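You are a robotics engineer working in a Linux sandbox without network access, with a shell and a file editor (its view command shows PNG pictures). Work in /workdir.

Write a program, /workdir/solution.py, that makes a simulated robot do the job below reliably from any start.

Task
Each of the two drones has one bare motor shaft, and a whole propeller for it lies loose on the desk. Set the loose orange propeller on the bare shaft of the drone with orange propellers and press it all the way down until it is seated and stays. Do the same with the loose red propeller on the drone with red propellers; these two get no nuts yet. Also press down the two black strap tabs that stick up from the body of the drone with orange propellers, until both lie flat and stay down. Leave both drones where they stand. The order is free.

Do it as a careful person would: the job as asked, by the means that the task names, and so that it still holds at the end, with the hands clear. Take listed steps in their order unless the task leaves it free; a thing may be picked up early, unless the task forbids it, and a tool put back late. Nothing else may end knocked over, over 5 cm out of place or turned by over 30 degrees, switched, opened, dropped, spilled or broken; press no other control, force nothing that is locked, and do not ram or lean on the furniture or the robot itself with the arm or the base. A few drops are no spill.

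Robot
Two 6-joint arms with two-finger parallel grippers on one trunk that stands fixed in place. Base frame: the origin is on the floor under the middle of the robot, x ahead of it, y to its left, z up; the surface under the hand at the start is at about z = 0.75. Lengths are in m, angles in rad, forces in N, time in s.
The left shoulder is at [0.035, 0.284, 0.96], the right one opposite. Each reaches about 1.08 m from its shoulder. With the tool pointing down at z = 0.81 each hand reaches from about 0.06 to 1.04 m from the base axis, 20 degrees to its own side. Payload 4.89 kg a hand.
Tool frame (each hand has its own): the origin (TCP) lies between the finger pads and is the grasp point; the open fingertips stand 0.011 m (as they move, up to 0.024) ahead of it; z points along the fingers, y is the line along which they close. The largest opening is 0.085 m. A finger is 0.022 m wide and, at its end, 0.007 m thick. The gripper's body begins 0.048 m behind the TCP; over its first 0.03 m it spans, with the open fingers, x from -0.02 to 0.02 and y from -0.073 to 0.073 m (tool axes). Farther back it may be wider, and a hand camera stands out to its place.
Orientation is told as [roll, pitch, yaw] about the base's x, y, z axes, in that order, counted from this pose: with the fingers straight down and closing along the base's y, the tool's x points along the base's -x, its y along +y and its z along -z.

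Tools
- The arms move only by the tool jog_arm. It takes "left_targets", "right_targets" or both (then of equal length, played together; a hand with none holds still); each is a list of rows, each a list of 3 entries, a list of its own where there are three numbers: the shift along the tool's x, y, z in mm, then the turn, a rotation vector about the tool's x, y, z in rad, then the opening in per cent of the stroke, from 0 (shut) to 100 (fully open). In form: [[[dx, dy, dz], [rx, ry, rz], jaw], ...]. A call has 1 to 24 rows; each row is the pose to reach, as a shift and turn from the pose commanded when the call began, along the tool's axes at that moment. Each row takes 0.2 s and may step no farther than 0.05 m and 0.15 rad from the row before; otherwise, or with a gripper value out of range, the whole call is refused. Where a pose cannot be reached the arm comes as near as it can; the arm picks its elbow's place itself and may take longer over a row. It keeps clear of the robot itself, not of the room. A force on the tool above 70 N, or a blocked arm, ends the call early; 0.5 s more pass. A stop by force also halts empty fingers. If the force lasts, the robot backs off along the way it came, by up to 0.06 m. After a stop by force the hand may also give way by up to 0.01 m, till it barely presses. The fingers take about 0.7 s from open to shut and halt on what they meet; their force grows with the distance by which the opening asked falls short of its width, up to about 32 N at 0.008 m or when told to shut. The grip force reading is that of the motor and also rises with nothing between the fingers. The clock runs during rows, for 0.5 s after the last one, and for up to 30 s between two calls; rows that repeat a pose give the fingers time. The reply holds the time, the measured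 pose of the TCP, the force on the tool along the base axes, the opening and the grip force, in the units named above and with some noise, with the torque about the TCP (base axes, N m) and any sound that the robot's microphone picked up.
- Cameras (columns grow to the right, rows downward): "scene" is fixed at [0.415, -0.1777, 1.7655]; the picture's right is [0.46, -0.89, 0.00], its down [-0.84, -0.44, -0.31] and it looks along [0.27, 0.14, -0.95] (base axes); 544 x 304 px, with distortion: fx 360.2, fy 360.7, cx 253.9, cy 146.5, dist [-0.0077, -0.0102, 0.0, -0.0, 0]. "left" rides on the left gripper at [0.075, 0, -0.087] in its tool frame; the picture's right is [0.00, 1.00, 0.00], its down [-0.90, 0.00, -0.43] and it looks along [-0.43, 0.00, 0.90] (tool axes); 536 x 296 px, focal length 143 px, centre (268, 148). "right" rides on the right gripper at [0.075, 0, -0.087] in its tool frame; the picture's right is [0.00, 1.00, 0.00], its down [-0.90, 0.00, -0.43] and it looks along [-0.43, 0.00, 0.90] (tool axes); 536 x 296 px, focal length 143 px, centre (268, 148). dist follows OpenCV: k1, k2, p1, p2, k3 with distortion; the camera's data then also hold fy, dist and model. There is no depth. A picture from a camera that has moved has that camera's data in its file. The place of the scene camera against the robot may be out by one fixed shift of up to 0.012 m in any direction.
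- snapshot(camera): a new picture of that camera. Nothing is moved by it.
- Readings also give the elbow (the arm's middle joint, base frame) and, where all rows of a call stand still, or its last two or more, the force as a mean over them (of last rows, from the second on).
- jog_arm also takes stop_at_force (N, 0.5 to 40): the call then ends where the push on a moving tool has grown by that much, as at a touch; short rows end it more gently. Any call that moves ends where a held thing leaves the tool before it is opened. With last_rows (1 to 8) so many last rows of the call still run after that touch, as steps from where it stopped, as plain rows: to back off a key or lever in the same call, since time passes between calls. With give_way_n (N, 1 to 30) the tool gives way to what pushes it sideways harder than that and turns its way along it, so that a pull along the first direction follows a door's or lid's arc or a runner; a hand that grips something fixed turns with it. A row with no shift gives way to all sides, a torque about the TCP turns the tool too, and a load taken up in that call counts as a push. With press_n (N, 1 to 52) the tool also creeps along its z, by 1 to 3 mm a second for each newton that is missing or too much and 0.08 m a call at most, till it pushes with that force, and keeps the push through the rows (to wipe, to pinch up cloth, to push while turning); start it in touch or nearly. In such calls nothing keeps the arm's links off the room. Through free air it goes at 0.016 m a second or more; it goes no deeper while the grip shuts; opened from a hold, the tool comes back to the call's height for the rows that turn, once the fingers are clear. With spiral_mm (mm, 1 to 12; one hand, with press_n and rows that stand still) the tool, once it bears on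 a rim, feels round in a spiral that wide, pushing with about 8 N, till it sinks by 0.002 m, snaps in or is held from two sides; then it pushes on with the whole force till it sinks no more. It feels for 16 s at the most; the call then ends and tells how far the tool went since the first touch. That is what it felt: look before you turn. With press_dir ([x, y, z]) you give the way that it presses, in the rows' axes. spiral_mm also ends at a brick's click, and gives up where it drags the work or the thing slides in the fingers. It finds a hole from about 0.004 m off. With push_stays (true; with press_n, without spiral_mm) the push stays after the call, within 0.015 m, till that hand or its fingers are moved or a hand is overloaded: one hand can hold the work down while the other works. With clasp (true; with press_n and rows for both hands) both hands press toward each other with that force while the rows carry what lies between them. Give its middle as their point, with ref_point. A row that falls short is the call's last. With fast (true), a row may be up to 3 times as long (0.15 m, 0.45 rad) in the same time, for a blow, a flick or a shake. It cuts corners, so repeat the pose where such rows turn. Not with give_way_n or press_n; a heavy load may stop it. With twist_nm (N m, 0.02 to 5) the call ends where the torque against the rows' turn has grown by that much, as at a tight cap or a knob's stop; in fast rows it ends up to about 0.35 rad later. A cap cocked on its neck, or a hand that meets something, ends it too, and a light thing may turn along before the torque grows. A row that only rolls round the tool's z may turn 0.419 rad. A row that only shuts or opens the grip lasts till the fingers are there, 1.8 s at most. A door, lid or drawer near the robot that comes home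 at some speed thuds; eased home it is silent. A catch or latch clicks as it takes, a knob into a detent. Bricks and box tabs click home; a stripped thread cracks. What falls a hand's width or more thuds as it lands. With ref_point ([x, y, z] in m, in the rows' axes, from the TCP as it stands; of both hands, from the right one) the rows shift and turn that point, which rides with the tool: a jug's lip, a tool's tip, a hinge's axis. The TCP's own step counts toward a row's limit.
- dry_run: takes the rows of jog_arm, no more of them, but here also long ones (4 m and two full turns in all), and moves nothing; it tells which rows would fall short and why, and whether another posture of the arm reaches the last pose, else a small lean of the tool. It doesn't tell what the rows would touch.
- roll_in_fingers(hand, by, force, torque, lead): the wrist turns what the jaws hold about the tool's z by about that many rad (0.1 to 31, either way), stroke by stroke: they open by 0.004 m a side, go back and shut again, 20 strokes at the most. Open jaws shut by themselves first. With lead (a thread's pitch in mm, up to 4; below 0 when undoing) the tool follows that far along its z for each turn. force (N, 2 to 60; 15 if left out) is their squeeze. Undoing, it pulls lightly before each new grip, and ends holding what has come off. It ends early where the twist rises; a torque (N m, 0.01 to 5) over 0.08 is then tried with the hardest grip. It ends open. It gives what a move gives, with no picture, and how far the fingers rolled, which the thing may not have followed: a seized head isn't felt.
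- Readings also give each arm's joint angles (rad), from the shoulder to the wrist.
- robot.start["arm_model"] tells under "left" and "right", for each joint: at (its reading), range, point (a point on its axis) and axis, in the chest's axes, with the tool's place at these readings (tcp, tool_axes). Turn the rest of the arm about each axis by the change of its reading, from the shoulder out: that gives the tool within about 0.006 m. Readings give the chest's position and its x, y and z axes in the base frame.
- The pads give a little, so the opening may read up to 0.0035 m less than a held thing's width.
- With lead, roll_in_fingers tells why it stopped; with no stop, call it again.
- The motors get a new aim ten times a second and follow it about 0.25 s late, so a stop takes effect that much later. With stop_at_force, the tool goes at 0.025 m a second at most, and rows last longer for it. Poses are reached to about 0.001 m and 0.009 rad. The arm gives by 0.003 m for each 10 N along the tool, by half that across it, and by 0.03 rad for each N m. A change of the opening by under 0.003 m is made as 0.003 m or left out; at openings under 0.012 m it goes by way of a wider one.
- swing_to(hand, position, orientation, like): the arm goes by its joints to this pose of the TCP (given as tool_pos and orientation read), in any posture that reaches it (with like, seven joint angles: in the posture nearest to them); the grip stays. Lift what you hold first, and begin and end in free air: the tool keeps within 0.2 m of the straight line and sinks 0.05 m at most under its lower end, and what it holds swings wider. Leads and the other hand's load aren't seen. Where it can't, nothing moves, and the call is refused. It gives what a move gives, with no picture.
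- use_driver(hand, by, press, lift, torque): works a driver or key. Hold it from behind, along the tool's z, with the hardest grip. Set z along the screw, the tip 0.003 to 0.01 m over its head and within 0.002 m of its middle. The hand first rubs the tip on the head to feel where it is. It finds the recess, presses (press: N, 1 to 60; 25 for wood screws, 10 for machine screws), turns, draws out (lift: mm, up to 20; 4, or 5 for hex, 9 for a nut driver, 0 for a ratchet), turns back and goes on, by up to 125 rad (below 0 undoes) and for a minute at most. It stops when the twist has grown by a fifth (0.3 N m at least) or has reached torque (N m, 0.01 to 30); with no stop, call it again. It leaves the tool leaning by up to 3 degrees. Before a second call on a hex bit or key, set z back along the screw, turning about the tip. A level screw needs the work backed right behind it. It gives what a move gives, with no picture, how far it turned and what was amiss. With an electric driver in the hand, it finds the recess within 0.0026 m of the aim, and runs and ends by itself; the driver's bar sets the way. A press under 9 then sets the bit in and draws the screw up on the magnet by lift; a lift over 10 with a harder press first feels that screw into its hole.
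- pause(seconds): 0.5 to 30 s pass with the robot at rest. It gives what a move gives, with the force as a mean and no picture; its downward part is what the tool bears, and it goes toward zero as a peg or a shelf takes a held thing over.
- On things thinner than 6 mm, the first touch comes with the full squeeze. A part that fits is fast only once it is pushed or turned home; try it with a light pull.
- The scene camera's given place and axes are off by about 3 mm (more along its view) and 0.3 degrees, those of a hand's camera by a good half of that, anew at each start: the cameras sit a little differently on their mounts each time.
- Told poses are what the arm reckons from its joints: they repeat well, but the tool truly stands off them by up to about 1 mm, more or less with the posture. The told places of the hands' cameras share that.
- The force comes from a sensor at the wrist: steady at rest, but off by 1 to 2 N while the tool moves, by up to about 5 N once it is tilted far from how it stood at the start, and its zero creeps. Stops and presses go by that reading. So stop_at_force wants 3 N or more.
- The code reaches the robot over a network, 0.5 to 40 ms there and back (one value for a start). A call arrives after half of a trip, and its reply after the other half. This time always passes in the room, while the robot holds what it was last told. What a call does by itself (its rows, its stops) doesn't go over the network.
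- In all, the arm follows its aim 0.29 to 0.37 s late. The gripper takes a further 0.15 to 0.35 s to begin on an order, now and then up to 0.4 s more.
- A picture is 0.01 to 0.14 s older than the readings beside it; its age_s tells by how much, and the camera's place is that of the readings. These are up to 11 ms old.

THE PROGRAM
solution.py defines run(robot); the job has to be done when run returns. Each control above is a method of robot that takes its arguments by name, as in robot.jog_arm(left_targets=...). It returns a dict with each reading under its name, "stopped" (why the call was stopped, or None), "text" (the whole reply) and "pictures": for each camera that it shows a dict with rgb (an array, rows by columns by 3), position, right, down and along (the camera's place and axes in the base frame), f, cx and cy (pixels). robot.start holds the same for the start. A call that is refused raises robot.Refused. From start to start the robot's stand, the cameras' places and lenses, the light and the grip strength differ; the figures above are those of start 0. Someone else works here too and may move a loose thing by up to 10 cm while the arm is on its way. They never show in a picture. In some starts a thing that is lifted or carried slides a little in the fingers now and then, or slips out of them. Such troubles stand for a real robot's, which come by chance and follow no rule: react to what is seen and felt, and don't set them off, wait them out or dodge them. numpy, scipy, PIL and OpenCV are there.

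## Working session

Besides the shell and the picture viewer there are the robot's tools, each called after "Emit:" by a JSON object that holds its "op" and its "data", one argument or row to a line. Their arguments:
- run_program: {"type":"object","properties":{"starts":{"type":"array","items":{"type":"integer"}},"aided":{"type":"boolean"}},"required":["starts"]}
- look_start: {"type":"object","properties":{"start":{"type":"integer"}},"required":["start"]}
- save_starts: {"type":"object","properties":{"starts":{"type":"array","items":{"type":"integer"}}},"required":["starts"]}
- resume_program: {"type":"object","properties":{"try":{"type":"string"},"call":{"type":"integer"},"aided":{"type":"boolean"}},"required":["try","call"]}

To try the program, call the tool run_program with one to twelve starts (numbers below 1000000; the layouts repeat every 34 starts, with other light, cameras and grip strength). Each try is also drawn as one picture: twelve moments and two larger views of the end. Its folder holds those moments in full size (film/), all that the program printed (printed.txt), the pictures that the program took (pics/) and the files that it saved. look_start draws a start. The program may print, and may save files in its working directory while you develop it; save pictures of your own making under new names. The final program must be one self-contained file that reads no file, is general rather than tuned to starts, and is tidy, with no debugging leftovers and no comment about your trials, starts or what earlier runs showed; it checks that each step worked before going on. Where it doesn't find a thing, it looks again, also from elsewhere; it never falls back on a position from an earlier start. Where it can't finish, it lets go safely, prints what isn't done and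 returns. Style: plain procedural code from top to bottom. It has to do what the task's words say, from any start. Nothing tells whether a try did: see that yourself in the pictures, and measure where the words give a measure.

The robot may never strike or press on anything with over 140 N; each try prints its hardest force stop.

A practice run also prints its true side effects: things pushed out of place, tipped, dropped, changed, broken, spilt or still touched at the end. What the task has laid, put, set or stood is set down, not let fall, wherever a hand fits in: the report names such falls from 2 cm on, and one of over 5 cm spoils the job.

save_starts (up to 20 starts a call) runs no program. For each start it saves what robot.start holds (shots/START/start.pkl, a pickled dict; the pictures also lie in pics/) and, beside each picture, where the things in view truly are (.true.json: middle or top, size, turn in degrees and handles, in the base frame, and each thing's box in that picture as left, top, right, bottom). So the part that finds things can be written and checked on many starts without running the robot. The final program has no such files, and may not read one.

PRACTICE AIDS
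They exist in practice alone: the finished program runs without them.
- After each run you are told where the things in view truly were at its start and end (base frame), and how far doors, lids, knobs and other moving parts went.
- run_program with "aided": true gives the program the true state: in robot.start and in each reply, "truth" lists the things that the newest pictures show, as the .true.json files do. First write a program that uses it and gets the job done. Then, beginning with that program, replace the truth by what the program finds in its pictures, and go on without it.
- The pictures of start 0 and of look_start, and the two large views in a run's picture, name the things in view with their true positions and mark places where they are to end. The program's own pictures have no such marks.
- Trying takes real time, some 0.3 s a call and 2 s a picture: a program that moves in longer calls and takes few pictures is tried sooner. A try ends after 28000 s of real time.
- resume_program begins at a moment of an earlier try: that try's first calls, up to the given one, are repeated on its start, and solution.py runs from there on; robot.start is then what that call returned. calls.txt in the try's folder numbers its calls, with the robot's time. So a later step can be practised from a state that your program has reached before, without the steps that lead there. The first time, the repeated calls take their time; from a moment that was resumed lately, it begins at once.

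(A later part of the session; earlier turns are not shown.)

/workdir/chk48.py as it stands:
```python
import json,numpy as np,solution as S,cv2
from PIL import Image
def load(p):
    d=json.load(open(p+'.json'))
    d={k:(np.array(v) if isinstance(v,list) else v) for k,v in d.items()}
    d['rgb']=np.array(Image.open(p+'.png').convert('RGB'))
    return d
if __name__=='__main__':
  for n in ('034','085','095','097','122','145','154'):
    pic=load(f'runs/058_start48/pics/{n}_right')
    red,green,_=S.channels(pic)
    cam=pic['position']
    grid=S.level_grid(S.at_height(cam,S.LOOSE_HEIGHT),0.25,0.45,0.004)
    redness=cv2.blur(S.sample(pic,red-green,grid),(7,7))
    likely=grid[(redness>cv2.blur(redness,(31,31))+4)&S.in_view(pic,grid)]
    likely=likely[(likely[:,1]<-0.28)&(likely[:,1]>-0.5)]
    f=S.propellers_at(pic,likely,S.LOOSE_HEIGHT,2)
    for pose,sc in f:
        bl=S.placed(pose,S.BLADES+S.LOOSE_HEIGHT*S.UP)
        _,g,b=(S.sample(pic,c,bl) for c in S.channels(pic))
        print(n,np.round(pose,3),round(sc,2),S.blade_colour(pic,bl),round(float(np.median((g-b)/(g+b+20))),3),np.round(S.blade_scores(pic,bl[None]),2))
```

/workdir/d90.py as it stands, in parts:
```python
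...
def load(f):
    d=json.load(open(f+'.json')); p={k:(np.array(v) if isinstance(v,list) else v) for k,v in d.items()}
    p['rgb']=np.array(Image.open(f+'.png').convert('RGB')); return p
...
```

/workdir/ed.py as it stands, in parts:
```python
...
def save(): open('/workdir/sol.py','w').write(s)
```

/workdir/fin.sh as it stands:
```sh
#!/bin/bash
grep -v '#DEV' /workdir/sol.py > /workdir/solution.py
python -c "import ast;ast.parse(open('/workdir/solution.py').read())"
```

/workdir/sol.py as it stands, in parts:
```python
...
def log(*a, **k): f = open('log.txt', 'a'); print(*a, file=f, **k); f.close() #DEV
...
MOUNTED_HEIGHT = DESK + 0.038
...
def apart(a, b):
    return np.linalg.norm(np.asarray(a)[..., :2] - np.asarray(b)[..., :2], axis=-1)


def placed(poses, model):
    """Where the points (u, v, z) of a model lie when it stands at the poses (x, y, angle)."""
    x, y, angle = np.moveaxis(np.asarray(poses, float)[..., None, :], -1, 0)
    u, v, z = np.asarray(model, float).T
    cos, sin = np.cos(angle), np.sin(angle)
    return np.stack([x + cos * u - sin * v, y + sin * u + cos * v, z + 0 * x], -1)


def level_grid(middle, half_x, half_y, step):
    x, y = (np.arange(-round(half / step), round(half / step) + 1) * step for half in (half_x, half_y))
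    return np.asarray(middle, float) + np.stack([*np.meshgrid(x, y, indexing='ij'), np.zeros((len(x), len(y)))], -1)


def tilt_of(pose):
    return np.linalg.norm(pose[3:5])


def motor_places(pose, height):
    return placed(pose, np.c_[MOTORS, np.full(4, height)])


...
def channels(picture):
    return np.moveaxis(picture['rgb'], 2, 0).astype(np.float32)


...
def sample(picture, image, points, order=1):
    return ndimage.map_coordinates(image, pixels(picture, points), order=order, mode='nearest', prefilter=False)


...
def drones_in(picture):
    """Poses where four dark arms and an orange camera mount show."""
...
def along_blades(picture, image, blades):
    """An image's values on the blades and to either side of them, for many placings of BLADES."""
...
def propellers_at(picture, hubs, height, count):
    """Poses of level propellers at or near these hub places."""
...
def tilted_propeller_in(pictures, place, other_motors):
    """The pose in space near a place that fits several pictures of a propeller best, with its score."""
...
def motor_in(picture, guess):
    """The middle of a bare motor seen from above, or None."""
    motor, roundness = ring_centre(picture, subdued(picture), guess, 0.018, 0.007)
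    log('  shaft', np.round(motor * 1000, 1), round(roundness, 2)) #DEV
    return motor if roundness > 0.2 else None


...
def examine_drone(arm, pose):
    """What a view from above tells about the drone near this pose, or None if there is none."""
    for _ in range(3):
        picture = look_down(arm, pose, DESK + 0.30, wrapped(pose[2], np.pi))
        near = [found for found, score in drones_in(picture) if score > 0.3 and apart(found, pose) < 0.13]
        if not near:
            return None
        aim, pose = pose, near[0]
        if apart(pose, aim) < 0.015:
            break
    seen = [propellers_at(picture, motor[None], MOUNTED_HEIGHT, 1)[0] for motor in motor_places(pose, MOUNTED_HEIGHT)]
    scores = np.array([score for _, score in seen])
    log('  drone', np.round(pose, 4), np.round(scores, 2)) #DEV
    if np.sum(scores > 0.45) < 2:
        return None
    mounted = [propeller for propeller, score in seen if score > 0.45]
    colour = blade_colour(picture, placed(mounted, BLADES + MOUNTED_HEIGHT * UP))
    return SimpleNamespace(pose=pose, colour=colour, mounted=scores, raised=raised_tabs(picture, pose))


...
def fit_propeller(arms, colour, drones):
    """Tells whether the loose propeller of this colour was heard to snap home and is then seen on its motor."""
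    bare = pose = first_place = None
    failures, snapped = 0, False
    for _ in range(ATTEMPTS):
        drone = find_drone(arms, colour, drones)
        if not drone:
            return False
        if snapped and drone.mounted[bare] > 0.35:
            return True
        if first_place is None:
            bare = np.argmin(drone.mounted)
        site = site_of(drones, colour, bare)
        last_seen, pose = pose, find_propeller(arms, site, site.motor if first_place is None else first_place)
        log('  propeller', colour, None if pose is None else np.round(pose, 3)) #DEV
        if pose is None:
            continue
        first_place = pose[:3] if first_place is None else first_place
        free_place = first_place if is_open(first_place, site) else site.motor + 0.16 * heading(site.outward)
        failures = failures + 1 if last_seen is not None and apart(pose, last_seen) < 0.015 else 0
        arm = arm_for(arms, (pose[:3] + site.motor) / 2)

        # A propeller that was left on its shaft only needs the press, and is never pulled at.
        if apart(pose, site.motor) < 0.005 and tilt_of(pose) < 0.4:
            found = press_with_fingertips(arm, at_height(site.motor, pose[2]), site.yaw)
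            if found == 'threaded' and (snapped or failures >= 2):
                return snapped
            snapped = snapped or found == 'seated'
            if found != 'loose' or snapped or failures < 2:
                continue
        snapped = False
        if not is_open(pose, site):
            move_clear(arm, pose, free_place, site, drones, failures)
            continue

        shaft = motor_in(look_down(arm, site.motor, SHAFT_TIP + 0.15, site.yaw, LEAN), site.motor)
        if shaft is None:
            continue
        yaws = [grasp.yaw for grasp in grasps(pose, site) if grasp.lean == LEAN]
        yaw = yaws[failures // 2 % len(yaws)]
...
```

View /workdir/v.png

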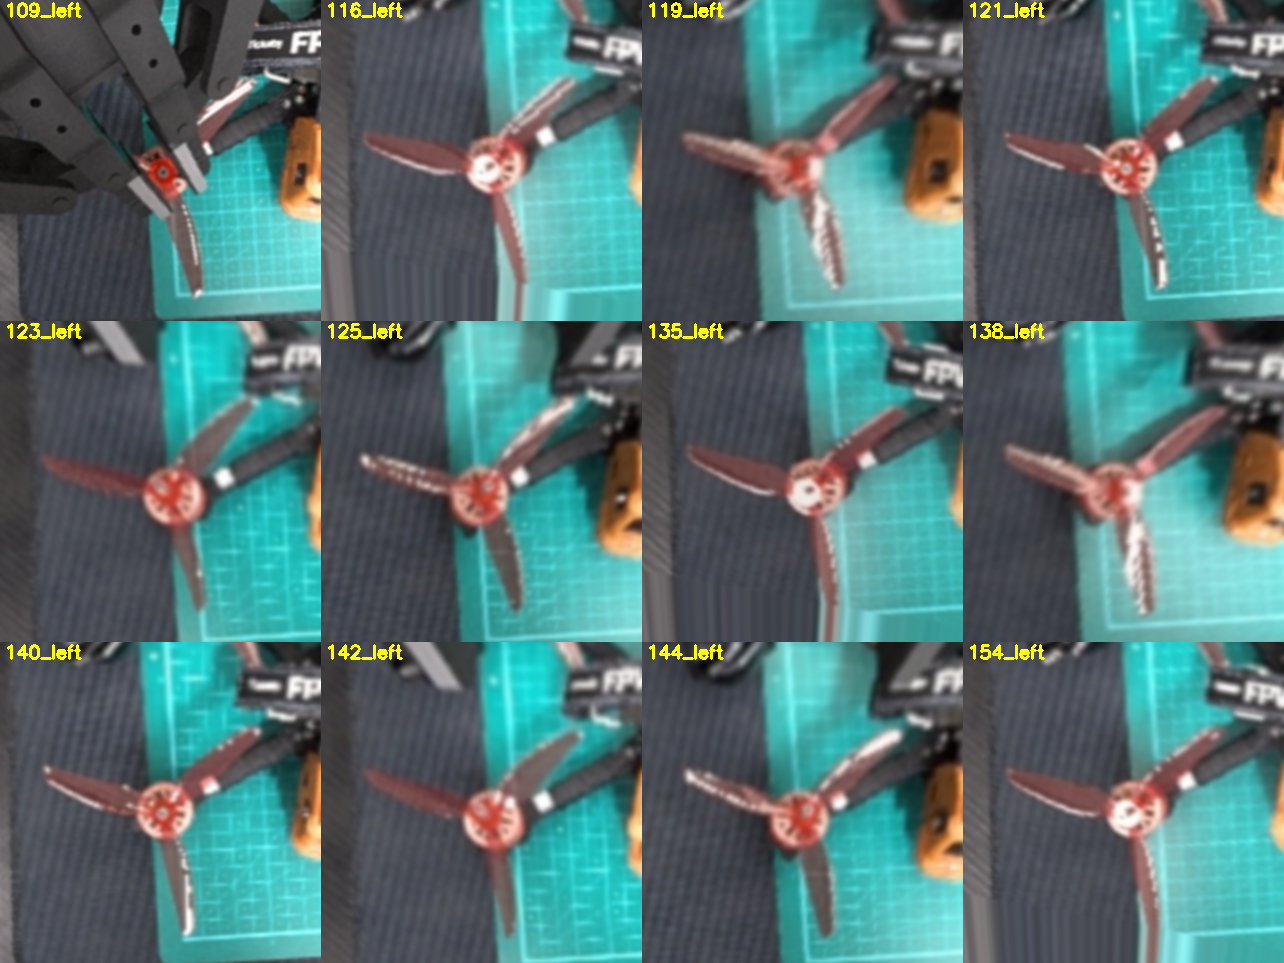

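```bash
cd /workdir && cat > d90b.py <<'E'
import numpy as np, final_v9 as S, rp
np.set_printoptions(precision=4, suppress=True)
R='runs/107_start90/pics/'
L=lambda n: rp.load(R+n+'_left.png')
for dp,ns in (([0.7717,0.1095,-0.1783],('121','123','125')),([0.7707,0.11,-0.1745],('140','142','144')),([0.7706,0.1099,-0.1708],('158','160','162'))):
    ms=S.motor_places(np.array(dp),S.MOUNTED_HEIGHT); m=ms[1]
    pose,sc=S.tilted_propeller_in([L(n) for n in ns],m,ms[[0,2,3]])
    print(m,pose,sc,S.apart(pose,m),S.tilt_of(pose))
m=S.motor_places(np.array([0.7719,0.1096,-0.167]),S.SHAFT_TIP)[1]
print(m,S.motor_in(L('079'),m))
E
python d90b.py; ls runs/107_start90; cat runs/107_start90/printed.txt; cat regress.py | head -60; cat idx.py | head -40
```

```text
[0.7219 0.2109 0.788 ] [ 0.7129  0.2081  0.7849 -0.4261 -0.2861 -0.793 ] 0.7045028 0.009437505116332135 0.5132468869121745
[0.7205 0.2113 0.788 ] [ 0.7118  0.2089  0.7865 -0.4298 -0.2322 -0.8587] 0.719291 0.009036835563280093 0.488537518438193
[0.72  0.211 0.788] [ 0.7124  0.2083  0.7867 -0.4053 -0.2192 -0.831 ] 0.7202384 0.008119672146264101 0.46075891893354803
[0.721  0.2105 0.7975] [0.7168 0.2094 0.7975]
calls.txt
film
film.png
pics
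printed.txt
solution.py
Both propellers are seated and both tabs lie flat.
import json,glob,time,numpy as np,cand as N,final_v6 as O
from multiprocessing import Pool
from chk48 import load
def one(p):
    d=json.load(open(p+'.json')); z,al=d['position'][2],d['along'][2]
    if not(abs(al+0.9376)<0.02 and (abs(z-1.05)<0.006 or abs(z-1.10)<0.006)): return []
    pic=load(p); t=time.process_time(); a=O.drones_in(pic); t1=time.process_time(); b=N.drones_in(pic); t2=time.process_time()
    return [(p,z,a,b,t1-t,t2-t1)]
if __name__=='__main__':
    ps=[f[:-4] for f in sorted(glob.glob('runs/05[5-9]_start*/pics/*.png')) if 'scene' not in f and '/000' not in f]
    with Pool(2) as P: res=sum(P.map(one,ps,8),[])
    print(len(res),'time',np.mean([r[4] for r in res]),np.mean([r[5] for r in res]))
    lost=0; fa=fb=0
    for p,z,a,b,_,_ in res:
        real=lambda q:abs(N.wrapped(q[2]+0.15))<0.4 and 0.74<q[0]<0.85 and (-0.2<q[1]<-0.05 or 0.04<q[1]<0.18)
        for q,s in a:
            if s>0.4 and real(q) and not any(N.apart(q,r)<0.004 and abs(N.wrapped(q[2]-r[2]))<0.04 for r,_ in b):
                lost+=1; print('lost',p,np.round(q,3),s,[(np.round(r,3),x) for r,x in b])
        if z>1.08:
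            fa+=sum(s>0.3 and not real(q) for q,s in a); fb+=sum(s>0.3 and not real(q) for q,s in b)
    print('lost',lost,'false lookout candidates',fa,fb,'in',sum(r[1]>1.08 for r in res))
import glob,json,numpy as np,sys
for f in sorted(glob.glob(f'runs/{sys.argv[1]}/pics/*.json'),key=lambda f:int(f.split('/')[-1].split('_')[0])):
    n=int(f.split('/')[-1].split('_')[0])
    if int(sys.argv[2])<=n<=int(sys.argv[3]):
        p=json.load(open(f))['position']; print(n,*np.round(np.array(p)*1000).astype(int),end=' | ')
```

```bash
cd /workdir && nproc && cat > mchk.py <<'E'
import json,glob,pickle,sys,numpy as np,final_v9 as S,rp
from multiprocessing import Pool
def one(f):
    d=json.load(open(f[:-4]+'.json')); z,al=d['position'][2],d['along'][2]
    if not(abs(al+0.9376)<0.02 and abs(z-1.05)<0.006): return []
    p=rp.load(f)
    near=[q for q,s in S.drones_in(p) if s>0.3 and S.apart(q,p['position'])<0.015]
    if not near: return []
    pose=near[0]; ms=S.motor_places(pose,S.MOUNTED_HEIGHT)
    old=[S.propellers_at(p,m[None],S.MOUNTED_HEIGHT,1)[0] for m in ms]
    new=[S.propellers_at(p,S.level_grid(m,0.003,0.003,0.003).reshape(-1,3),S.MOUNTED_HEIGHT,1)[0] for m in ms]
    return [(f,pose,np.array([s for _,s in old]),np.array([s for _,s in new]),np.array([S.apart(q,m) for (q,_),m in zip(new,ms)]))]
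if __name__=='__main__':
    fs=[f for r in sys.argv[1:] for f in sorted(glob.glob(f'runs/{r}_start*/pics/*.png')) if 'scene' not in f and '/000' not in f]
    with Pool(2) as P: res=sum(P.map(one,fs,8),[])
    pickle.dump(res,open('mchk.pkl','wb')); print(len(res))
E
ls runs | cut -d_ -f1 | uniq -c | awk '$1>=10' | tr '\n' ' '; time python mchk.py 106 107
```

```text
2
     10 050      12 087      12 106      12 107 185
real	0m48.526s
user	1m22.630s
sys	0m12.741s
```

```bash
cd /workdir && cat > mchk2.py <<'E'
import pickle,numpy as np
np.set_printoptions(precision=2,suppress=True,linewidth=200)
res=pickle.load(open('mchk.pkl','rb'))
old=np.array([r[2] for r in res]); new=np.array([r[3] for r in res])
bins=np.arange(-0.3,1.05,0.1)
print(bins)
for k in range(4):
    print(k,np.histogram(old[:,k],bins)[0],'\n ',np.histogram(new[:,k],bins)[0])
for f,pose,o,n,d in res:
    if np.any((n>0.27)&(n<0.55)) or np.any(abs(n-o)>0.25): print(f,o,n,1000*d)
E
python mchk2.py; ls runs | cut -d_ -f1 | uniq -c | awk '$1>=4{printf "%s(%s) ",$2,$1}'
```

```text
[-0.3 -0.2 -0.1  0.   0.1  0.2  0.3  0.4  0.5  0.6  0.7  0.8  0.9  1. ]
0 [ 0  0 12 69 15  0  0  0  0  0  3 39 47] 
  [ 0  0 11 62 22  0  0  1  0  0  3 39 47]
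1 [  0   0   4   0  15  10   0   0   0   0   2  13 141] 
  [  0   0   0   0  15   9   4   0   0   0   2  14 141]
2 [  0   0   0   0   0   0   0   0   0   5  24  15 141] 
  [  0   0   0   0   0   0   0   0   0   4  17  23 141]
3 [  0   0   0   2   0   0   0   0   2   0   7  41 133] 
  [  0   0   0   0   0   0   0   0   1   1   7  42 134]
runs/106_start73/pics/010_left.png [ 0.83 -0.01  0.72  0.9 ] [0.88 0.28 0.75 0.9 ] [4.46 7.98 8.91 4.23]
runs/106_start73/pics/075_left.png [ 0.83 -0.01  0.7   0.9 ] [0.83 0.26 0.8  0.9 ] [1.88 8.54 8.86 4.7 ]
runs/106_start77/pics/010_left.png [0.84 0.25 0.78 0.91] [0.84 0.32 0.8  0.91] [ 1.51 11.69  8.97  4.88]
runs/107_start87/pics/010_left.png [ 0.87 -0.06  0.8   0.94] [0.87 0.39 0.83 0.94] [ 6.19 11.55  9.85  6.66]
runs/107_start87/pics/073_left.png [0.85 0.28 0.81 0.94] [0.85 0.34 0.81 0.94] [ 3.27 11.21  7.96  4.38]
runs/107_start88/pics/010_left.png [0.84 0.27 0.83 0.94] [0.84 0.34 0.89 0.94] [ 5.25 10.24  8.73  4.91]
runs/107_start88/pics/073_right.png [0.06 0.94 0.98 0.96] [0.46 0.94 0.98 0.96] [6.9  2.55 2.96 4.95]
runs/107_start88/pics/154_right.png [0.13 0.93 0.98 0.06] [0.13 0.93 0.98 0.92] [8.72 3.68 3.01 5.19]
runs/107_start88/pics/238_right.png [0.03 0.89 0.98 0.03] [0.03 0.89 0.98 0.85] [3.99 2.91 1.96 6.24]
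runs/107_start90/pics/116_left.png [ 0.84 -0.08  0.84  0.96] [0.84 0.88 0.84 0.96] [3.94 7.7  7.56 5.72]
009(8) 023(4) 033(6) 041(4) 045(8) 047(6) 049(4) 050(10) 057(6) 058(6) 059(6) 060(6) 086(4) 087(12) 092(4) 106(12) 107(12) 
```

```bash
cd /workdir && time python mchk.py 04? 05? 06? 07? 08? 09? 10? && python mchk2.py | cut -c1-200 | head -120
```

```text
1391
[-0.3 -0.2 -0.1  0.   0.1  0.2  0.3  0.4  0.5  0.6  0.7  0.8  0.9  1. ]
0 [ 10  29 160 464 137  29   4   3   7  18  42 258 229] 
  [  4  22 142 393 218  37   8   3  11  21  42 261 229]
1 [  0   0  27  58 116  97   1   4   2   4  13  99 970] 
  [  0   0   5  32 110 123  23   5   2   4  17  99 971]
2 [   0    0    1    0    2    0    0    3   14   54  153  122 1042] 
  [   0    0    2    0    2    0    0    2   14   25  146  156 1044]
3 [  0   0   1   3   0   0   0   0   9  24  56 327 971] 
  [  0   0   0   0   0   0   0   0   8  25  56 333 969]
runs/040_start3/pics/012_left.png [0.85 0.26 0.76 0.94] [0.88 0.31 0.81 0.94] [ 6.04 10.88  8.17  4.23]
runs/041_start15/pics/117_left.png [0.85 0.88 0.55 0.94] [0.85 0.88 0.55 0.94] [3.35 2.19 3.12 9.2 ]
runs/043_start0/pics/107_right.png [-0.06  0.99  0.99  0.94] [0.61 0.99 0.99 0.94] [9.81 0.38 1.55 2.52]
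runs/043_start0/pics/127_right.png [-0.02  0.98  0.98  0.92] [0.6  0.98 0.98 0.92] [9.23 0.75 1.78 2.35]
runs/043_start0/pics/144_right.png [-0.05  0.99  0.99  0.97] [0.62 0.99 0.99 0.97] [8.56 0.19 2.07 1.85]
runs/043_start0/pics/161_right.png [-0.05  0.98  0.98  0.92] [0.61 0.98 0.98 0.92] [9.94 0.19 1.26 1.13]
runs/043_start0/pics/232_right.png [-0.05  0.98  0.98  0.92] [0.56 0.98 0.98 0.92] [9.55 0.56 1.01 2.1 ]
runs/043_start1/pics/076_right.png [0.53 0.99 0.98 0.94] [0.53 0.99 0.98 0.94] [10.56  1.37  1.86  1.55]
runs/043_start1/pics/532_left.png [0.9  0.39 0.65 0.93] [0.9  0.39 0.65 0.93] [4.51 5.62 4.95 4.56]
runs/043_start1/pics/551_left.png [0.96 0.48 0.74 0.92] [ 0.96  0.48 -0.04  0.92] [5.29 5.44 7.4  8.03]
runs/044_start2/pics/044_right.png [0.49 0.97 0.96 0.89] [0.49 0.97 0.96 0.89] [3.94 0.42 3.19 3.79]
runs/044_start2/pics/126_right.png [-0.01  0.99  0.97  0.93] [0.54 0.99 0.97 0.93] [9.57 0.68 3.09 3.87]
runs/044_start2/pics/175_right.png [-0.12  0.97  0.97  0.98] [0.66 0.97 0.97 0.98] [5.54 1.55 3.32 2.26]
runs/044_start2/pics/289_right.png [0.14 0.94 0.94 0.99] [0.31 0.94 0.94 0.99] [7.54 6.76 2.26 2.07]
runs/044_start2/pics/337_right.png [0.24 0.95 0.97 0.99] [0.3  0.95 0.97 0.99] [10.95  2.27  1.37  2.39]
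runs/044_start3/pics/012_left.png [0.85 0.27 0.79 0.92] [0.86 0.33 0.82 0.92] [ 6.21 10.67  8.35  4.88]
runs/044_start3/pics/347_left.png [0.84 0.29 0.74 0.91] [0.84 0.29 0.74 0.91] [2.14 7.29 2.86 4.5 ]
runs/044_start3/pics/433_left.png [0.84 0.29 0.72 0.93] [0.84 0.29 0.72 0.92] [5.23 8.22 5.07 8.24]
runs/044_start3/pics/457_left.png [ 0.87 -0.06  0.77  0.93] [0.87 0.76 0.77 0.93] [4.05 6.29 5.25 5.63]
runs/044_start3/pics/475_left.png [ 0.84 -0.04  0.68  0.91] [0.84 0.74 0.79 0.91] [4.95 6.59 8.91 5.45]
runs/044_start3/pics/491_left.png [ 0.83 -0.05  0.72  0.92] [0.83 0.73 0.78 0.92] [4.87 5.82 9.42 5.28]
runs/044_start3/pics/506_left.png [ 0.84 -0.07  0.69  0.91] [0.84 0.75 0.75 0.91] [4.93 6.63 8.69 5.67]
runs/044_start3/pics/526_left.png [0.86 0.29 0.73 0.93] [0.86 0.29 0.79 0.93] [4.51 7.91 9.19 4.35]
runs/044_start3/pics/594_left.png [0.84 0.48 0.74 0.93] [0.84 0.48 0.79 0.93] [5.   5.28 9.05 4.72]
runs/045_start22/pics/010_left.png [ 0.85 -0.06  0.85  0.94] [0.88 0.31 0.85 0.94] [5.67 8.5  8.97 4.93]
runs/045_start24/pics/010_left.png [0.89 0.02 0.77 0.91] [0.89 0.3  0.8  0.91] [5.03 7.38 7.69 4.23]
runs/045_start24/pics/068_right.png [0.31 0.98 0.97 0.85] [0.31 0.98 0.97 0.85] [3.77 0.27 0.77 1.88]
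runs/045_start24/pics/190_left.png [0.84 0.29 0.62 0.9 ] [0.84 0.29 0.62 0.9 ] [2.52 6.79 4.28 4.01]
runs/046_start21/pics/288_right.png [0.01 0.99 0.98 0.02] [0.12 0.99 0.98 0.82] [9.95 2.79 3.24 6.58]
runs/047_start11/pics/012_left.png [ 0.84 -0.04  0.89  0.93] [0.84 0.38 0.89 0.95] [3.27 7.49 7.24 7.24]
runs/047_start11/pics/219_left.png [0.84 0.12 0.84 0.94] [0.84 0.28 0.9  0.94] [1.69 8.93 9.64 6.47]
runs/047_start11/pics/311_left.png [0.87 0.42 0.84 0.94] [0.87 0.38 0.86 0.94] [3.94 6.3  8.6  4.87]
runs/047_start11/pics/337_left.png [ 0.83 -0.09  0.86  0.94] [0.83 0.34 0.86 0.95] [1.73 8.26 8.24 8.64]
runs/050_start28/pics/074_left.png [ 0.86 -0.04  0.73  0.94] [0.86 0.29 0.77 0.94] [4.7  8.24 8.06 6.04]
runs/050_start28/pics/084_left.png [0.85 0.27 0.73 0.94] [0.85 0.27 0.78 0.94] [0.94 7.83 8.81 5.64]
runs/050_start28/pics/093_left.png [0.86 0.1  0.75 0.95] [0.85 0.36 0.8  0.95] [ 4.82 12.27  8.07  5.79]
runs/050_start28/pics/103_left.png [0.85 0.28 0.72 0.94] [0.85 0.3  0.78 0.94] [ 4.44 11.84  8.25  5.57]
runs/050_start28/pics/112_left.png [0.86 0.27 0.69 0.93] [0.86 0.27 0.76 0.93] [4.28 9.38 7.88 6.21]
runs/050_start28/pics/122_left.png [0.86 0.28 0.71 0.94] [0.85 0.28 0.78 0.94] [4.69 8.55 8.45 5.28]
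runs/050_start28/pics/131_left.png [0.84 0.27 0.74 0.94] [0.84 0.27 0.77 0.94] [4.74 9.95 8.33 4.7 ]
runs/050_start28/pics/140_left.png [0.83 0.1  0.73 0.94] [0.85 0.29 0.78 0.94] [5.05 8.48 8.82 6.46]
runs/050_start32/pics/010_left.png [0.84 0.27 0.81 0.94] [0.87 0.27 0.81 0.94] [5.82 7.47 5.92 4.69]
runs/050_start35/pics/010_left.png [0.83 0.29 0.79 0.95] [0.85 0.34 0.79 0.95] [ 6.37 11.39  5.65  4.38]
runs/056_start35/pics/012_left.png [0.86 0.29 0.76 0.94] [0.87 0.33 0.76 0.94] [ 5.63 11.92  4.87  3.96]
runs/057_start39/pics/010_left.png [0.87 0.27 0.82 0.94] [0.87 0.27 0.82 0.94] [4.6  8.37 6.07 4.88]
runs/057_start41/pics/010_left.png [0.84 0.28 0.87 0.92] [0.84 0.28 0.87 0.92] [4.78 8.44 6.77 4.51]
runs/058_start48/pics/058_right.png [0.4  0.96 0.93 0.85] [0.4  0.96 0.93 0.85] [7.14 0.94 1.7  1.88]
runs/059_start51/pics/010_left.png [0.88 0.12 0.77 0.9 ] [0.88 0.28 0.79 0.9 ] [ 1.37 10.73  8.64  5.49]
runs/059_start53/pics/084_left.png [0.85 0.12 0.82 0.95] [0.85 0.27 0.84 0.95] [2.44 8.97 9.68 6.41]
runs/060_start56/pics/010_left.png [0.88 0.27 0.78 0.93] [0.88 0.34 0.84 0.93] [ 5.15 11.81  8.46  4.78]
runs/064_start2/pics/147_right.png [-0.    0.9   0.94  0.59] [0.53 0.9  0.94 0.59] [7.31 2.65 2.55 2.37]
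runs/064_start2/pics/243_right.png [-0.12  0.92  0.97  0.61] [0.22 0.92 0.97 0.61] [12.69  2.35  3.19  2.26]
runs/064_start2/pics/914_left.png [ 0.04  0.07  0.81 -0.05] [0.79 0.07 0.81 0.89] [10.69  5.22  5.12  6.39]
runs/064_start52/pics/111_right.png [-0.01  0.99  0.97  0.95] [0.36 0.99 0.97 0.95] [12.49  2.02  3.1   1.13]
runs/065_start1/pics/012_left.png [0.85 0.27 0.79 0.93] [0.88 0.27 0.79 0.93] [4.78 8.72 5.96 4.69]
runs/068_start3/pics/012_left.png [0.88 0.27 0.76 0.94] [0.88 0.3  0.83 0.94] [ 6.   10.69  9.01  5.25]
runs/068_start3/pics/397_right.png [0.28 0.99 0.98 0.95] [0.28 0.99 0.98 0.95] [4.15 2.93 2.77 1.96]
runs/068_start3/pics/423_right.png [0.3  0.99 0.98 0.97] [0.3  0.99 0.98 0.97] [7.88 0.38 3.6  2.55]
runs/068_start3/pics/449_right.png [0.27 0.98 0.98 0.94] [0.28 0.98 0.98 0.94] [9.74 3.02 3.02 2.1 ]
runs/068_start3/pics/477_right.png [0.07 0.99 0.98 0.93] [0.31 0.99 0.98 0.93] [9.66 3.38 3.82 2.26]
runs/068_start3/pics/502_right.png [0.31 0.99 0.98 0.93] [0.31 0.99 0.98 0.93] [6.65 4.28 1.78 1.09]
runs/068_start3/pics/555_right.png [0.29 0.99 0.98 0.94] [0.29 0.99 0.98 0.94] [5.52 2.73 4.23 0.96]
runs/068_start3/pics/581_right.png [0.28 0.99 0.98 0.92] [0.28 0.99 0.98 0.92] [5.41 3.21 2.77 0.94]
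runs/068_start3/pics/607_right.png [0.3  0.99 0.98 0.93] [0.3  0.99 0.98 0.93] [5.28 4.95 3.97 0.27]
runs/068_start3/pics/686_right.png [0.99 0.98 0.99 0.54] [0.99 0.98 0.99 0.54] [0.42 2.55 2.02 3.96]
runs/068_start3/pics/690_left.png [0.96 0.02 0.97 0.92] [0.96 0.27 0.97 0.92] [5.98 7.13 3.64 5.07]
runs/068_start3/pics/713_left.png [0.96 0.26 0.96 0.92] [0.96 0.29 0.96 0.92] [ 2.93 11.65  3.92  5.12]
runs/068_start3/pics/876_left.png [ 0.97 -0.09  0.97  0.93] [0.97 0.27 0.97 0.93] [4.44 7.3  6.56 3.96]
runs/069_start2/pics/1223_left.png [0.55 0.15 0.85 0.87] [0.54 0.15 0.85 0.87] [6.54 6.33 4.89 4.66]
runs/069_start2/pics/724_left.png [0.87 0.18 0.51 0.96] [0.87 0.18 0.51 0.96] [4.39 8.13 7.96 3.97]
runs/069_start2/pics/726_left.png [0.89 0.17 0.46 0.96] [0.89 0.15 0.46 0.96] [5.41 5.31 8.18 4.28]
runs/069_start2/pics/750_left.png [0.89 0.09 0.53 0.96] [0.89 0.13 0.53 0.96] [4.41 4.46 7.99 4.66]
runs/074_start1/pics/055_left.png [0.84 0.27 0.78 0.93] [0.86 0.34 0.78 0.93] [ 4.78 12.34  5.57  4.82]
runs/080_start2/pics/759_left.png [0.91 0.1  0.55 0.98] [0.91 0.1  0.55 0.98] [5.55 3.75 7.83 4.54]
runs/080_start2/pics/798_left.png [0.9  0.15 0.44 0.97] [0.9  0.16 0.44 0.97] [5.05 6.37 8.22 4.95]
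runs/083_start1/pics/410_left.png [0.89 0.29 0.75 0.94] [0.89 0.29 0.75 0.94] [3.56 9.2  5.89 5.28]
runs/084_start2/pics/726_right.png [0.98 0.81 0.96 0.54] [0.98 0.81 0.96 0.54] [1.33 2.28 2.37 2.12]
runs/086_start7/pics/140_right.png [0.28 0.99 0.98 0.96] [0.3  0.99 0.98 0.96] [10.65  2.55  4.51  2.12]
runs/086_start7/pics/594_left.png [0.91 0.06 0.85 0.95] [0.91 0.41 0.85 0.95] [ 5.46 11.69  5.67  4.72]
runs/086_start7/pics/622_left.png [0.9  0.05 0.78 0.95] [0.9  0.41 0.78 0.95] [ 4.56 11.92  4.64  4.89]
runs/086_start7/pics/722_left.png [0.9  0.1  0.54 0.94] [0.9  0.07 0.54 0.94] [6.   6.94 4.32 4.69]
runs/087_start64/pics/010_left.png [0.85 0.27 0.74 0.89] [0.88 0.33 0.72 0.89] [ 5.64 11.86  5.41  4.13]
runs/087_start66/pics/010_left.png [0.88 0.12 0.81 0.91] [0.88 0.33 0.81 0.91] [ 2.96 12.11  6.39  8.77]
runs/087_start67/pics/010_left.png [0.84 0.28 0.78 0.93] [0.84 0.36 0.81 0.93] [ 4.13 11.84  4.89  3.38]
runs/087_start71/pics/015_left.png [0.84 0.28 0.8  0.93] [0.84 0.3  0.8  0.93] [ 4.72 10.    8.2   7.04]
runs/087_start71/pics/080_right.png [0.29 0.98 0.99 0.98] [0.29 0.98 0.99 0.98] [5.3  2.29 3.12 3.54]
runs/087_start71/pics/099_right.png [0.34 0.98 0.99 0.97] [0.34 0.98 0.99 0.97] [5.47 0.8  2.37 4.28]
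runs/091_start70/pics/170_right.png [0.27 0.99 0.98 0.91] [0.27 0.99 0.98 0.91] [5.72 2.07 1.87 0.96]
runs/092_start10/pics/451_right.png [-0.09  1.    0.97  1.  ] [0.21 1.   0.97 1.  ] [10.31  5.29  3.94  3.23]
runs/092_start11/pics/014_left.png [0.86 0.1  0.84 0.95] [0.86 0.3  0.84 0.95] [3.09 8.49 4.5  5.12]
runs/092_start11/pics/461_left.png [0.84 0.13 0.75 0.94] [0.84 0.29 0.75 0.94] [2.39 9.4  5.26 5.28]
runs/092_start11/pics/523_left.png [0.83 0.12 0.73 0.94] [0.83 0.29 0.86 0.94] [ 3.21  9.22 10.41  5.28]
runs/092_start11/pics/645_left.png [0.83 0.12 0.51 0.93] [0.83 0.12 0.51 0.93] [3.82 7.3  7.3  6.37]
runs/092_start9/pics/354_left.png [0.84 0.25 0.8  0.93] [0.84 0.32 0.85 0.93] [ 2.65 11.51  8.42  4.89]
runs/092_start9/pics/377_left.png [0.84 0.47 0.83 0.94] [0.84 0.47 0.87 0.94] [5.19 6.3  8.14 7.59]
runs/092_start9/pics/478_left.png [0.8  0.26 0.83 0.93] [0.8  0.27 0.87 0.93] [6.18 8.46 7.87 4.52]
runs/092_start9/pics/502_left.png [0.83 0.08 0.85 0.94] [0.83 0.3  0.85 0.94] [ 5.37 12.05  8.3   4.7 ]
runs/092_start9/pics/656_left.png [0.94 0.22 0.8  0.9 ] [0.94 0.29 0.82 0.9 ] [5.55 7.12 9.79 2.84]
runs/106_start73/pics/010_left.png [ 0.83 -0.01  0.72  0.9 ] [0.88 0.28 0.75 0.9 ] [4.46 7.98 8.91 4.23]
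runs/106_start73/pics/075_left.png [ 0.83 -0.01  0.7   0.9 ] [0.83 0.26 0.8  0.9 ] [1.88 8.54 8.86 4.7 ]
runs/106_start77/pics/010_left.png [0.84 0.25 0.78 0.91] [0.84 0.32 0.8  0.91] [ 1.51 11.69  8.97  4.88]
runs/107_start87/pics/010_left.png [ 0.87 -0.06  0.8   0.94] [0.87 0.39 0.83 0.94] [ 6.19 11.55  9.85  6.66]
runs/107_start87/pics/073_left.png [0.85 0.28 0.81 0.94] [0.85 0.34 0.81 0.94] [ 3.27 11.21  7.96  4.38]
runs/107_start88/pics/010_left.png [0.84 0.27 0.83 0.94] [0.84 0.34 0.89 0.94] [ 5.25 10.24  8.73  4.91]
runs/107_start88/pics/073_right.png [0.06 0.94 0.98 0.96] [0.46 0.94 0.98 0.96] [6.9  2.55 2.96 4.95]
runs/107_start88/pics/154_right.png [0.13 0.93 0.98 0.06] [0.13 0.93 0.98 0.92] [8.72 3.68 3.01 5.19]
runs/107_start88/pics/238_right.png [0.03 0.89 0.98 0.03] [0.03 0.89 0.98 0.85] [3.99 2.91 1.96 6.24]
runs/107_start90/pics/116_left.png [ 0.84 -0.08  0.84  0.96] [0.84 0.88 0.84 0.96] [3.94 7.7  7.56 5.72]
real	6m30.103s
user	10m47.165s
sys	1m56.751s
```

```bash
cd /workdir && cat > mchk3.py <<'E'
import pickle,numpy as np,final_v9 as S,rp
from multiprocessing import Pool
np.set_printoptions(precision=2,suppress=True,linewidth=200)
def one(r):
    f,pose=r[:2]; p=rp.load(f); ms=S.motor_places(pose,S.MOUNTED_HEIGHT)
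    new=[S.propellers_at(p,S.level_grid(m,0.006,0.006,0.002).reshape(-1,3),S.MOUNTED_HEIGHT,1)[0] for m in ms]
    return r+(np.array([s for _,s in new]),np.array([q[:2]-m[:2] for (q,_),m in zip(new,ms)]))
if __name__=='__main__':
    res=pickle.load(open('mchk.pkl','rb'))
    with Pool(2) as P: res=P.map(one,res,16)
    pickle.dump(res,open('mchk3.pkl','wb'))
    bins=np.arange(-0.3,1.05,0.1); print(bins)
    for side,sel in (('orange',[r for r in res if r[1][1]<0]),('red',[r for r in res if r[1][1]>0])):
        print(side,len(sel))
        for k in range(4):
            for j in (2,3,5): print(k,j,np.histogram([r[j][k] for r in sel],bins)[0])
            print('   offset',np.median([1000*r[6][k] for r in sel if r[5][k]>0.6],0))
    print('worse',[(r[0],r[2],r[5]) for r in res if np.any(r[5]<r[2]-0.1)])
E
time python mchk3.py
```

```text
[-0.3 -0.2 -0.1  0.   0.1  0.2  0.3  0.4  0.5  0.6  0.7  0.8  0.9  1. ]
orange 1026
0 2 [ 10  29 160 463 137  29   4   2   1   3   0   0 187]
0 3 [  4  22 142 393 218  37   8   3   4   8   0   0 187]
0 5 [  0  16  64 159 514  49  14   7   6  10   0   0 187]
   offset [0.69 0.94]
1 2 [  0   0   0   0   0   0   0   0   0   0  11  64 951]
1 3 [  0   0   0   0   0   0   0   0   0   0  11  63 952]
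1 5 [  0   0   0   0   0   0   0   0   0   0  13  63 950]
   offset [-0.5   0.69]
2 2 [   0    0    0    0    0    0    0    0    0    0    0    0 1026]
2 3 [   0    0    0    0    0    0    0    0    0    0    0    0 1026]
2 5 [   0    0    0    0    0    0    0    0    0    0    0    0 1026]
   offset [ 1.5  -0.19]
3 2 [  0   0   0   3   0   0   0   0   9  23  56 265 670]
3 3 [  0   0   0   0   0   0   0   0   8  24  56 269 669]
3 5 [  0   0   0   0   0   0   0   0   8  24  57 266 671]
   offset [0.75 0.94]
red 365
0 2 [  0   0   0   1   0   0   0   1   6  15  42 258  42]
0 3 [  0   0   0   0   0   0   0   0   7  13  42 261  42]
0 5 [  0   0   0   0   0   0   0   0   4  16  45 258  42]
   offset [-4.    0.94]
1 2 [  0   0  27  58 116  97   1   4   2   4   2  35  19]
1 3 [  0   0   5  32 110 123  23   5   2   4   6  36  19]
1 5 [  0   0   0  17 104 112  52  13   2   4   6  36  19]
   offset [-1.75 -1.31]
2 2 [  0   0   1   0   2   0   0   3  14  54 153 122  16]
2 3 [  0   0   2   0   2   0   0   2  14  25 146 156  18]
2 5 [  0   0   0   0   0   0   0   3  10  24 153 158  17]
   offset [-7.31 -0.38]
3 2 [  0   0   1   0   0   0   0   0   0   1   0  62 301]
3 3 [  0   0   0   0   0   0   0   0   0   1   0  64 300]
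3 5 [  0   0   0   0   0   0   0   0   0   1   0  65 299]
   offset [-1.25 -4.69]
worse []
real	0m33.933s
user	1m1.287s
sys	0m5.206s
```

```bash
cd /workdir && cat > mchk4.py <<'E'
import pickle,numpy as np,final_v9 as S,rp,cv2
from PIL import Image
res=pickle.load(open('mchk3.pkl','rb'))
sel=[(r[5][k],r,k) for r in res for k in [0 if r[1][1]<0 else 1] if 0.44<r[5][k]<0.86]
sel.sort(key=lambda e:e[0]); print(len(sel))
tiles=[]
for s,r,k in sel[:60]:
    p=rp.load(r[0]); m=S.motor_places(r[1],S.MOUNTED_HEIGHT)[k]
    g=S.level_grid(m,0.0695,0.0695,0.001)[::-1,::-1]
    im=np.stack([S.sample(p,c,g,3) for c in S.channels(p)],-1).clip(0,255).astype(np.uint8).copy()
    cv2.putText(im,'%.2f %s/%s'%(s,r[0].split('/')[1].replace('start',''),p['name'].split('_')[0]),(2,12),0,0.4,(255,255,0),1)
    tiles.append(im)
while len(tiles)%10: tiles.append(tiles[0]*0)
Image.fromarray(np.vstack([np.hstack(tiles[i:i+10]) for i in range(0,len(tiles),10)])).save('v.png')
E
python mchk4.py
```

```text
49
```

View /workdir/v.png

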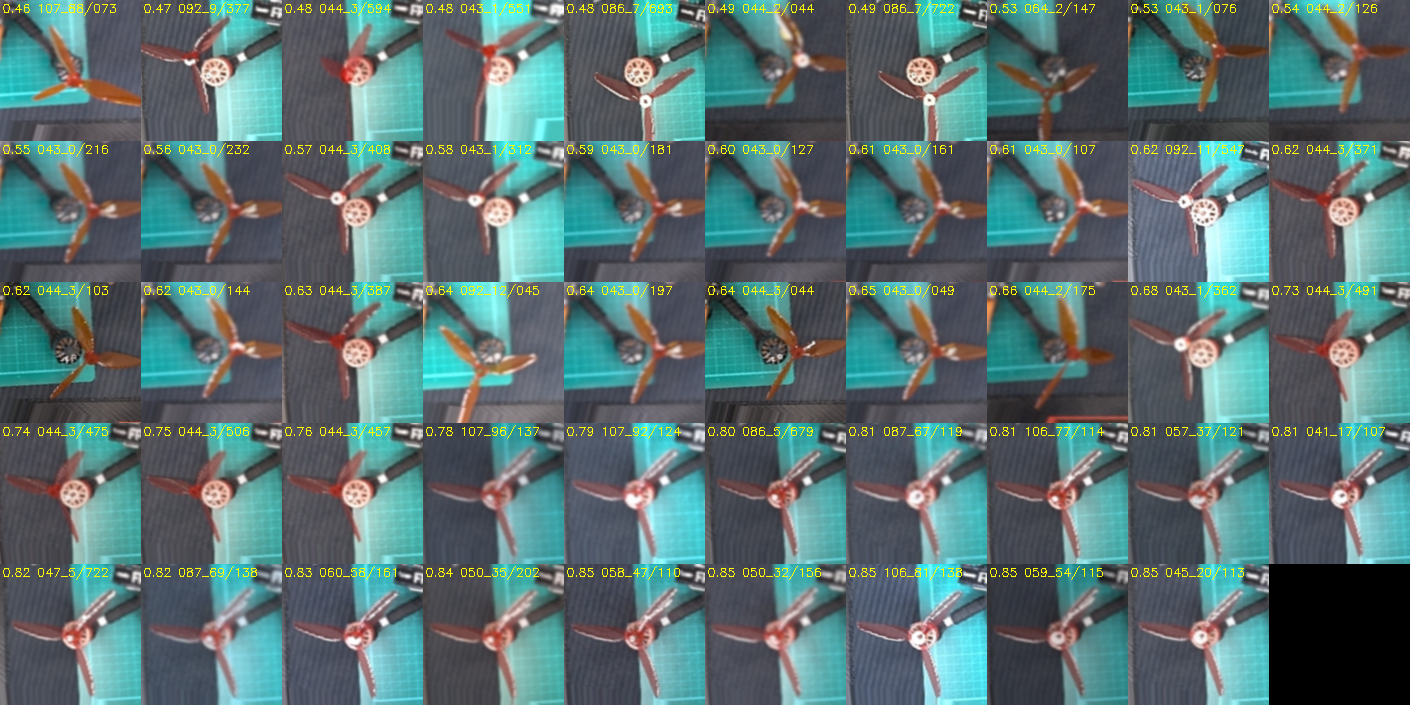

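```bash
cd /workdir && python - <<'E'
s=open('sol.py').read()
def rep(a,b):
    global s
    assert s.count(a)==1,a
    s=s.replace(a,b)
rep("""    seen = [propellers_at(picture, motor[None], MOUNTED_HEIGHT, 1)[0] for motor in motor_places(pose, MOUNTED_HEIGHT)]
""","""    seen = [propellers_at(picture, level_grid(motor, 0.006, 0.006, 0.002).reshape(-1, 3), MOUNTED_HEIGHT, 1)[0]
            for motor in motor_places(pose, MOUNTED_HEIGHT)]
""")
rep("if snapped and drone.mounted[bare] > 0.35:","if snapped and drone.mounted[bare] > 0.55:")
rep("""        if pose is None:
            continue
        first_place =""","""        if pose is None:
            continue
        if snapped and apart(pose, site.motor) < 0.012:
            return True
        snapped = False
        first_place =""")
rep("""            if found == 'threaded' and (snapped or failures >= 2):
                return snapped
            snapped = snapped or found == 'seated'
            if found != 'loose' or snapped or failures < 2:
                continue
        snapped = False
""","""            snapped = found == 'seated'
            if snapped or failures < 2:
                continue
            if found == 'threaded':
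                return False
""")
open('sol.py','w').write(s)
E
diff sol_v9.py sol.py
cat > mchk5.py <<'E'
import pickle,numpy as np,final_v9 as S,rp
from multiprocessing import Pool
def one(r):
    f,pose=r[:2]; p=rp.load(f)
    seen=[S.propellers_at(p,S.level_grid(m,0.006,0.006,0.002).reshape(-1,3),S.MOUNTED_HEIGHT,1)[0] for m in S.motor_places(pose,S.MOUNTED_HEIGHT)]
    mounted=[q for q,s in seen if s>0.45]
    if len(mounted)<2: return f,pose,None
    _,g,b=S.channels(p); on,beside=S.along_blades(p,(g-b)/(g+b+20),S.placed(mounted,S.BLADES+S.MOUNTED_HEIGHT*S.UP))
    return f,pose,np.percentile(on,75)-np.median(beside)
if __name__=='__main__':
    res=pickle.load(open('mchk.pkl','rb'))
    with Pool(2) as P: res=P.map(one,res,16)
    print([r[0] for r in res if r[2] is None])
    for sgn in (-1,1):
        v=np.array([r[2] for r in res if r[2] is not None and r[1][1]*sgn>0]); print(sgn,len(v),np.round(np.percentile(v,[0,1,50,99,100]),3))
E
python mchk5.py; grep -n "DROPS\|def log" sol.py | head
```

```text
460c460,461
<     seen = [propellers_at(picture, motor[None], MOUNTED_HEIGHT, 1)[0] for motor in motor_places(pose, MOUNTED_HEIGHT)]
---
>     seen = [propellers_at(picture, level_grid(motor, 0.006, 0.006, 0.002).reshape(-1, 3), MOUNTED_HEIGHT, 1)[0]
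>             for motor in motor_places(pose, MOUNTED_HEIGHT)]
847c848
<         if snapped and drone.mounted[bare] > 0.35:
---
>         if snapped and drone.mounted[bare] > 0.55:
855a857,859
>         if snapped and apart(pose, site.motor) < 0.012:
>             return True
>         snapped = False
864,867c868,869
<             if found == 'threaded' and (snapped or failures >= 2):
<                 return snapped
<             snapped = snapped or found == 'seated'
<             if found != 'loose' or snapped or failures < 2:
---
>             snapped = found == 'seated'
>             if snapped or failures < 2:
869c871,872
<         snapped = False
---
>             if found == 'threaded':
>                 return False
[]
-1 1026 [0.185 0.204 0.276 0.379 0.404]
1 365 [0.003 0.003 0.007 0.014 0.024]
9:def log(*a, **k): f = open('log.txt', 'a'); print(*a, file=f, **k); f.close() #DEV
10:DROPS = [] #DEV
885:        if DROPS: drop(arm, shaft + (0.007 + HUB_HALF_HEIGHT) * UP - tool_axes([0, LEAN, site.yaw]) @ grip, site.yaw, drones, free_place, grip, colour); continue #DEV
```

```bash
cd /workdir && cp sol.py sol_v10.py && ./fin.sh && cp solution.py final_v10.py && awk 'length>120' solution.py | wc -l && grep -c "log(" solution.py; grep -n "log(" solution.py
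```

```text
0
3
107:    return 40 * np.log(channels(picture) + 15)
156:    orange, dark = np.clip(red - blue, 0, 80) / 80, -np.log(np.maximum(green, blue) + 20)
304:    spot, contrast = dark_spot(picture, np.log((red + 15) / (green + 15)), guess, reach, 0.0012, 0.0042)
```

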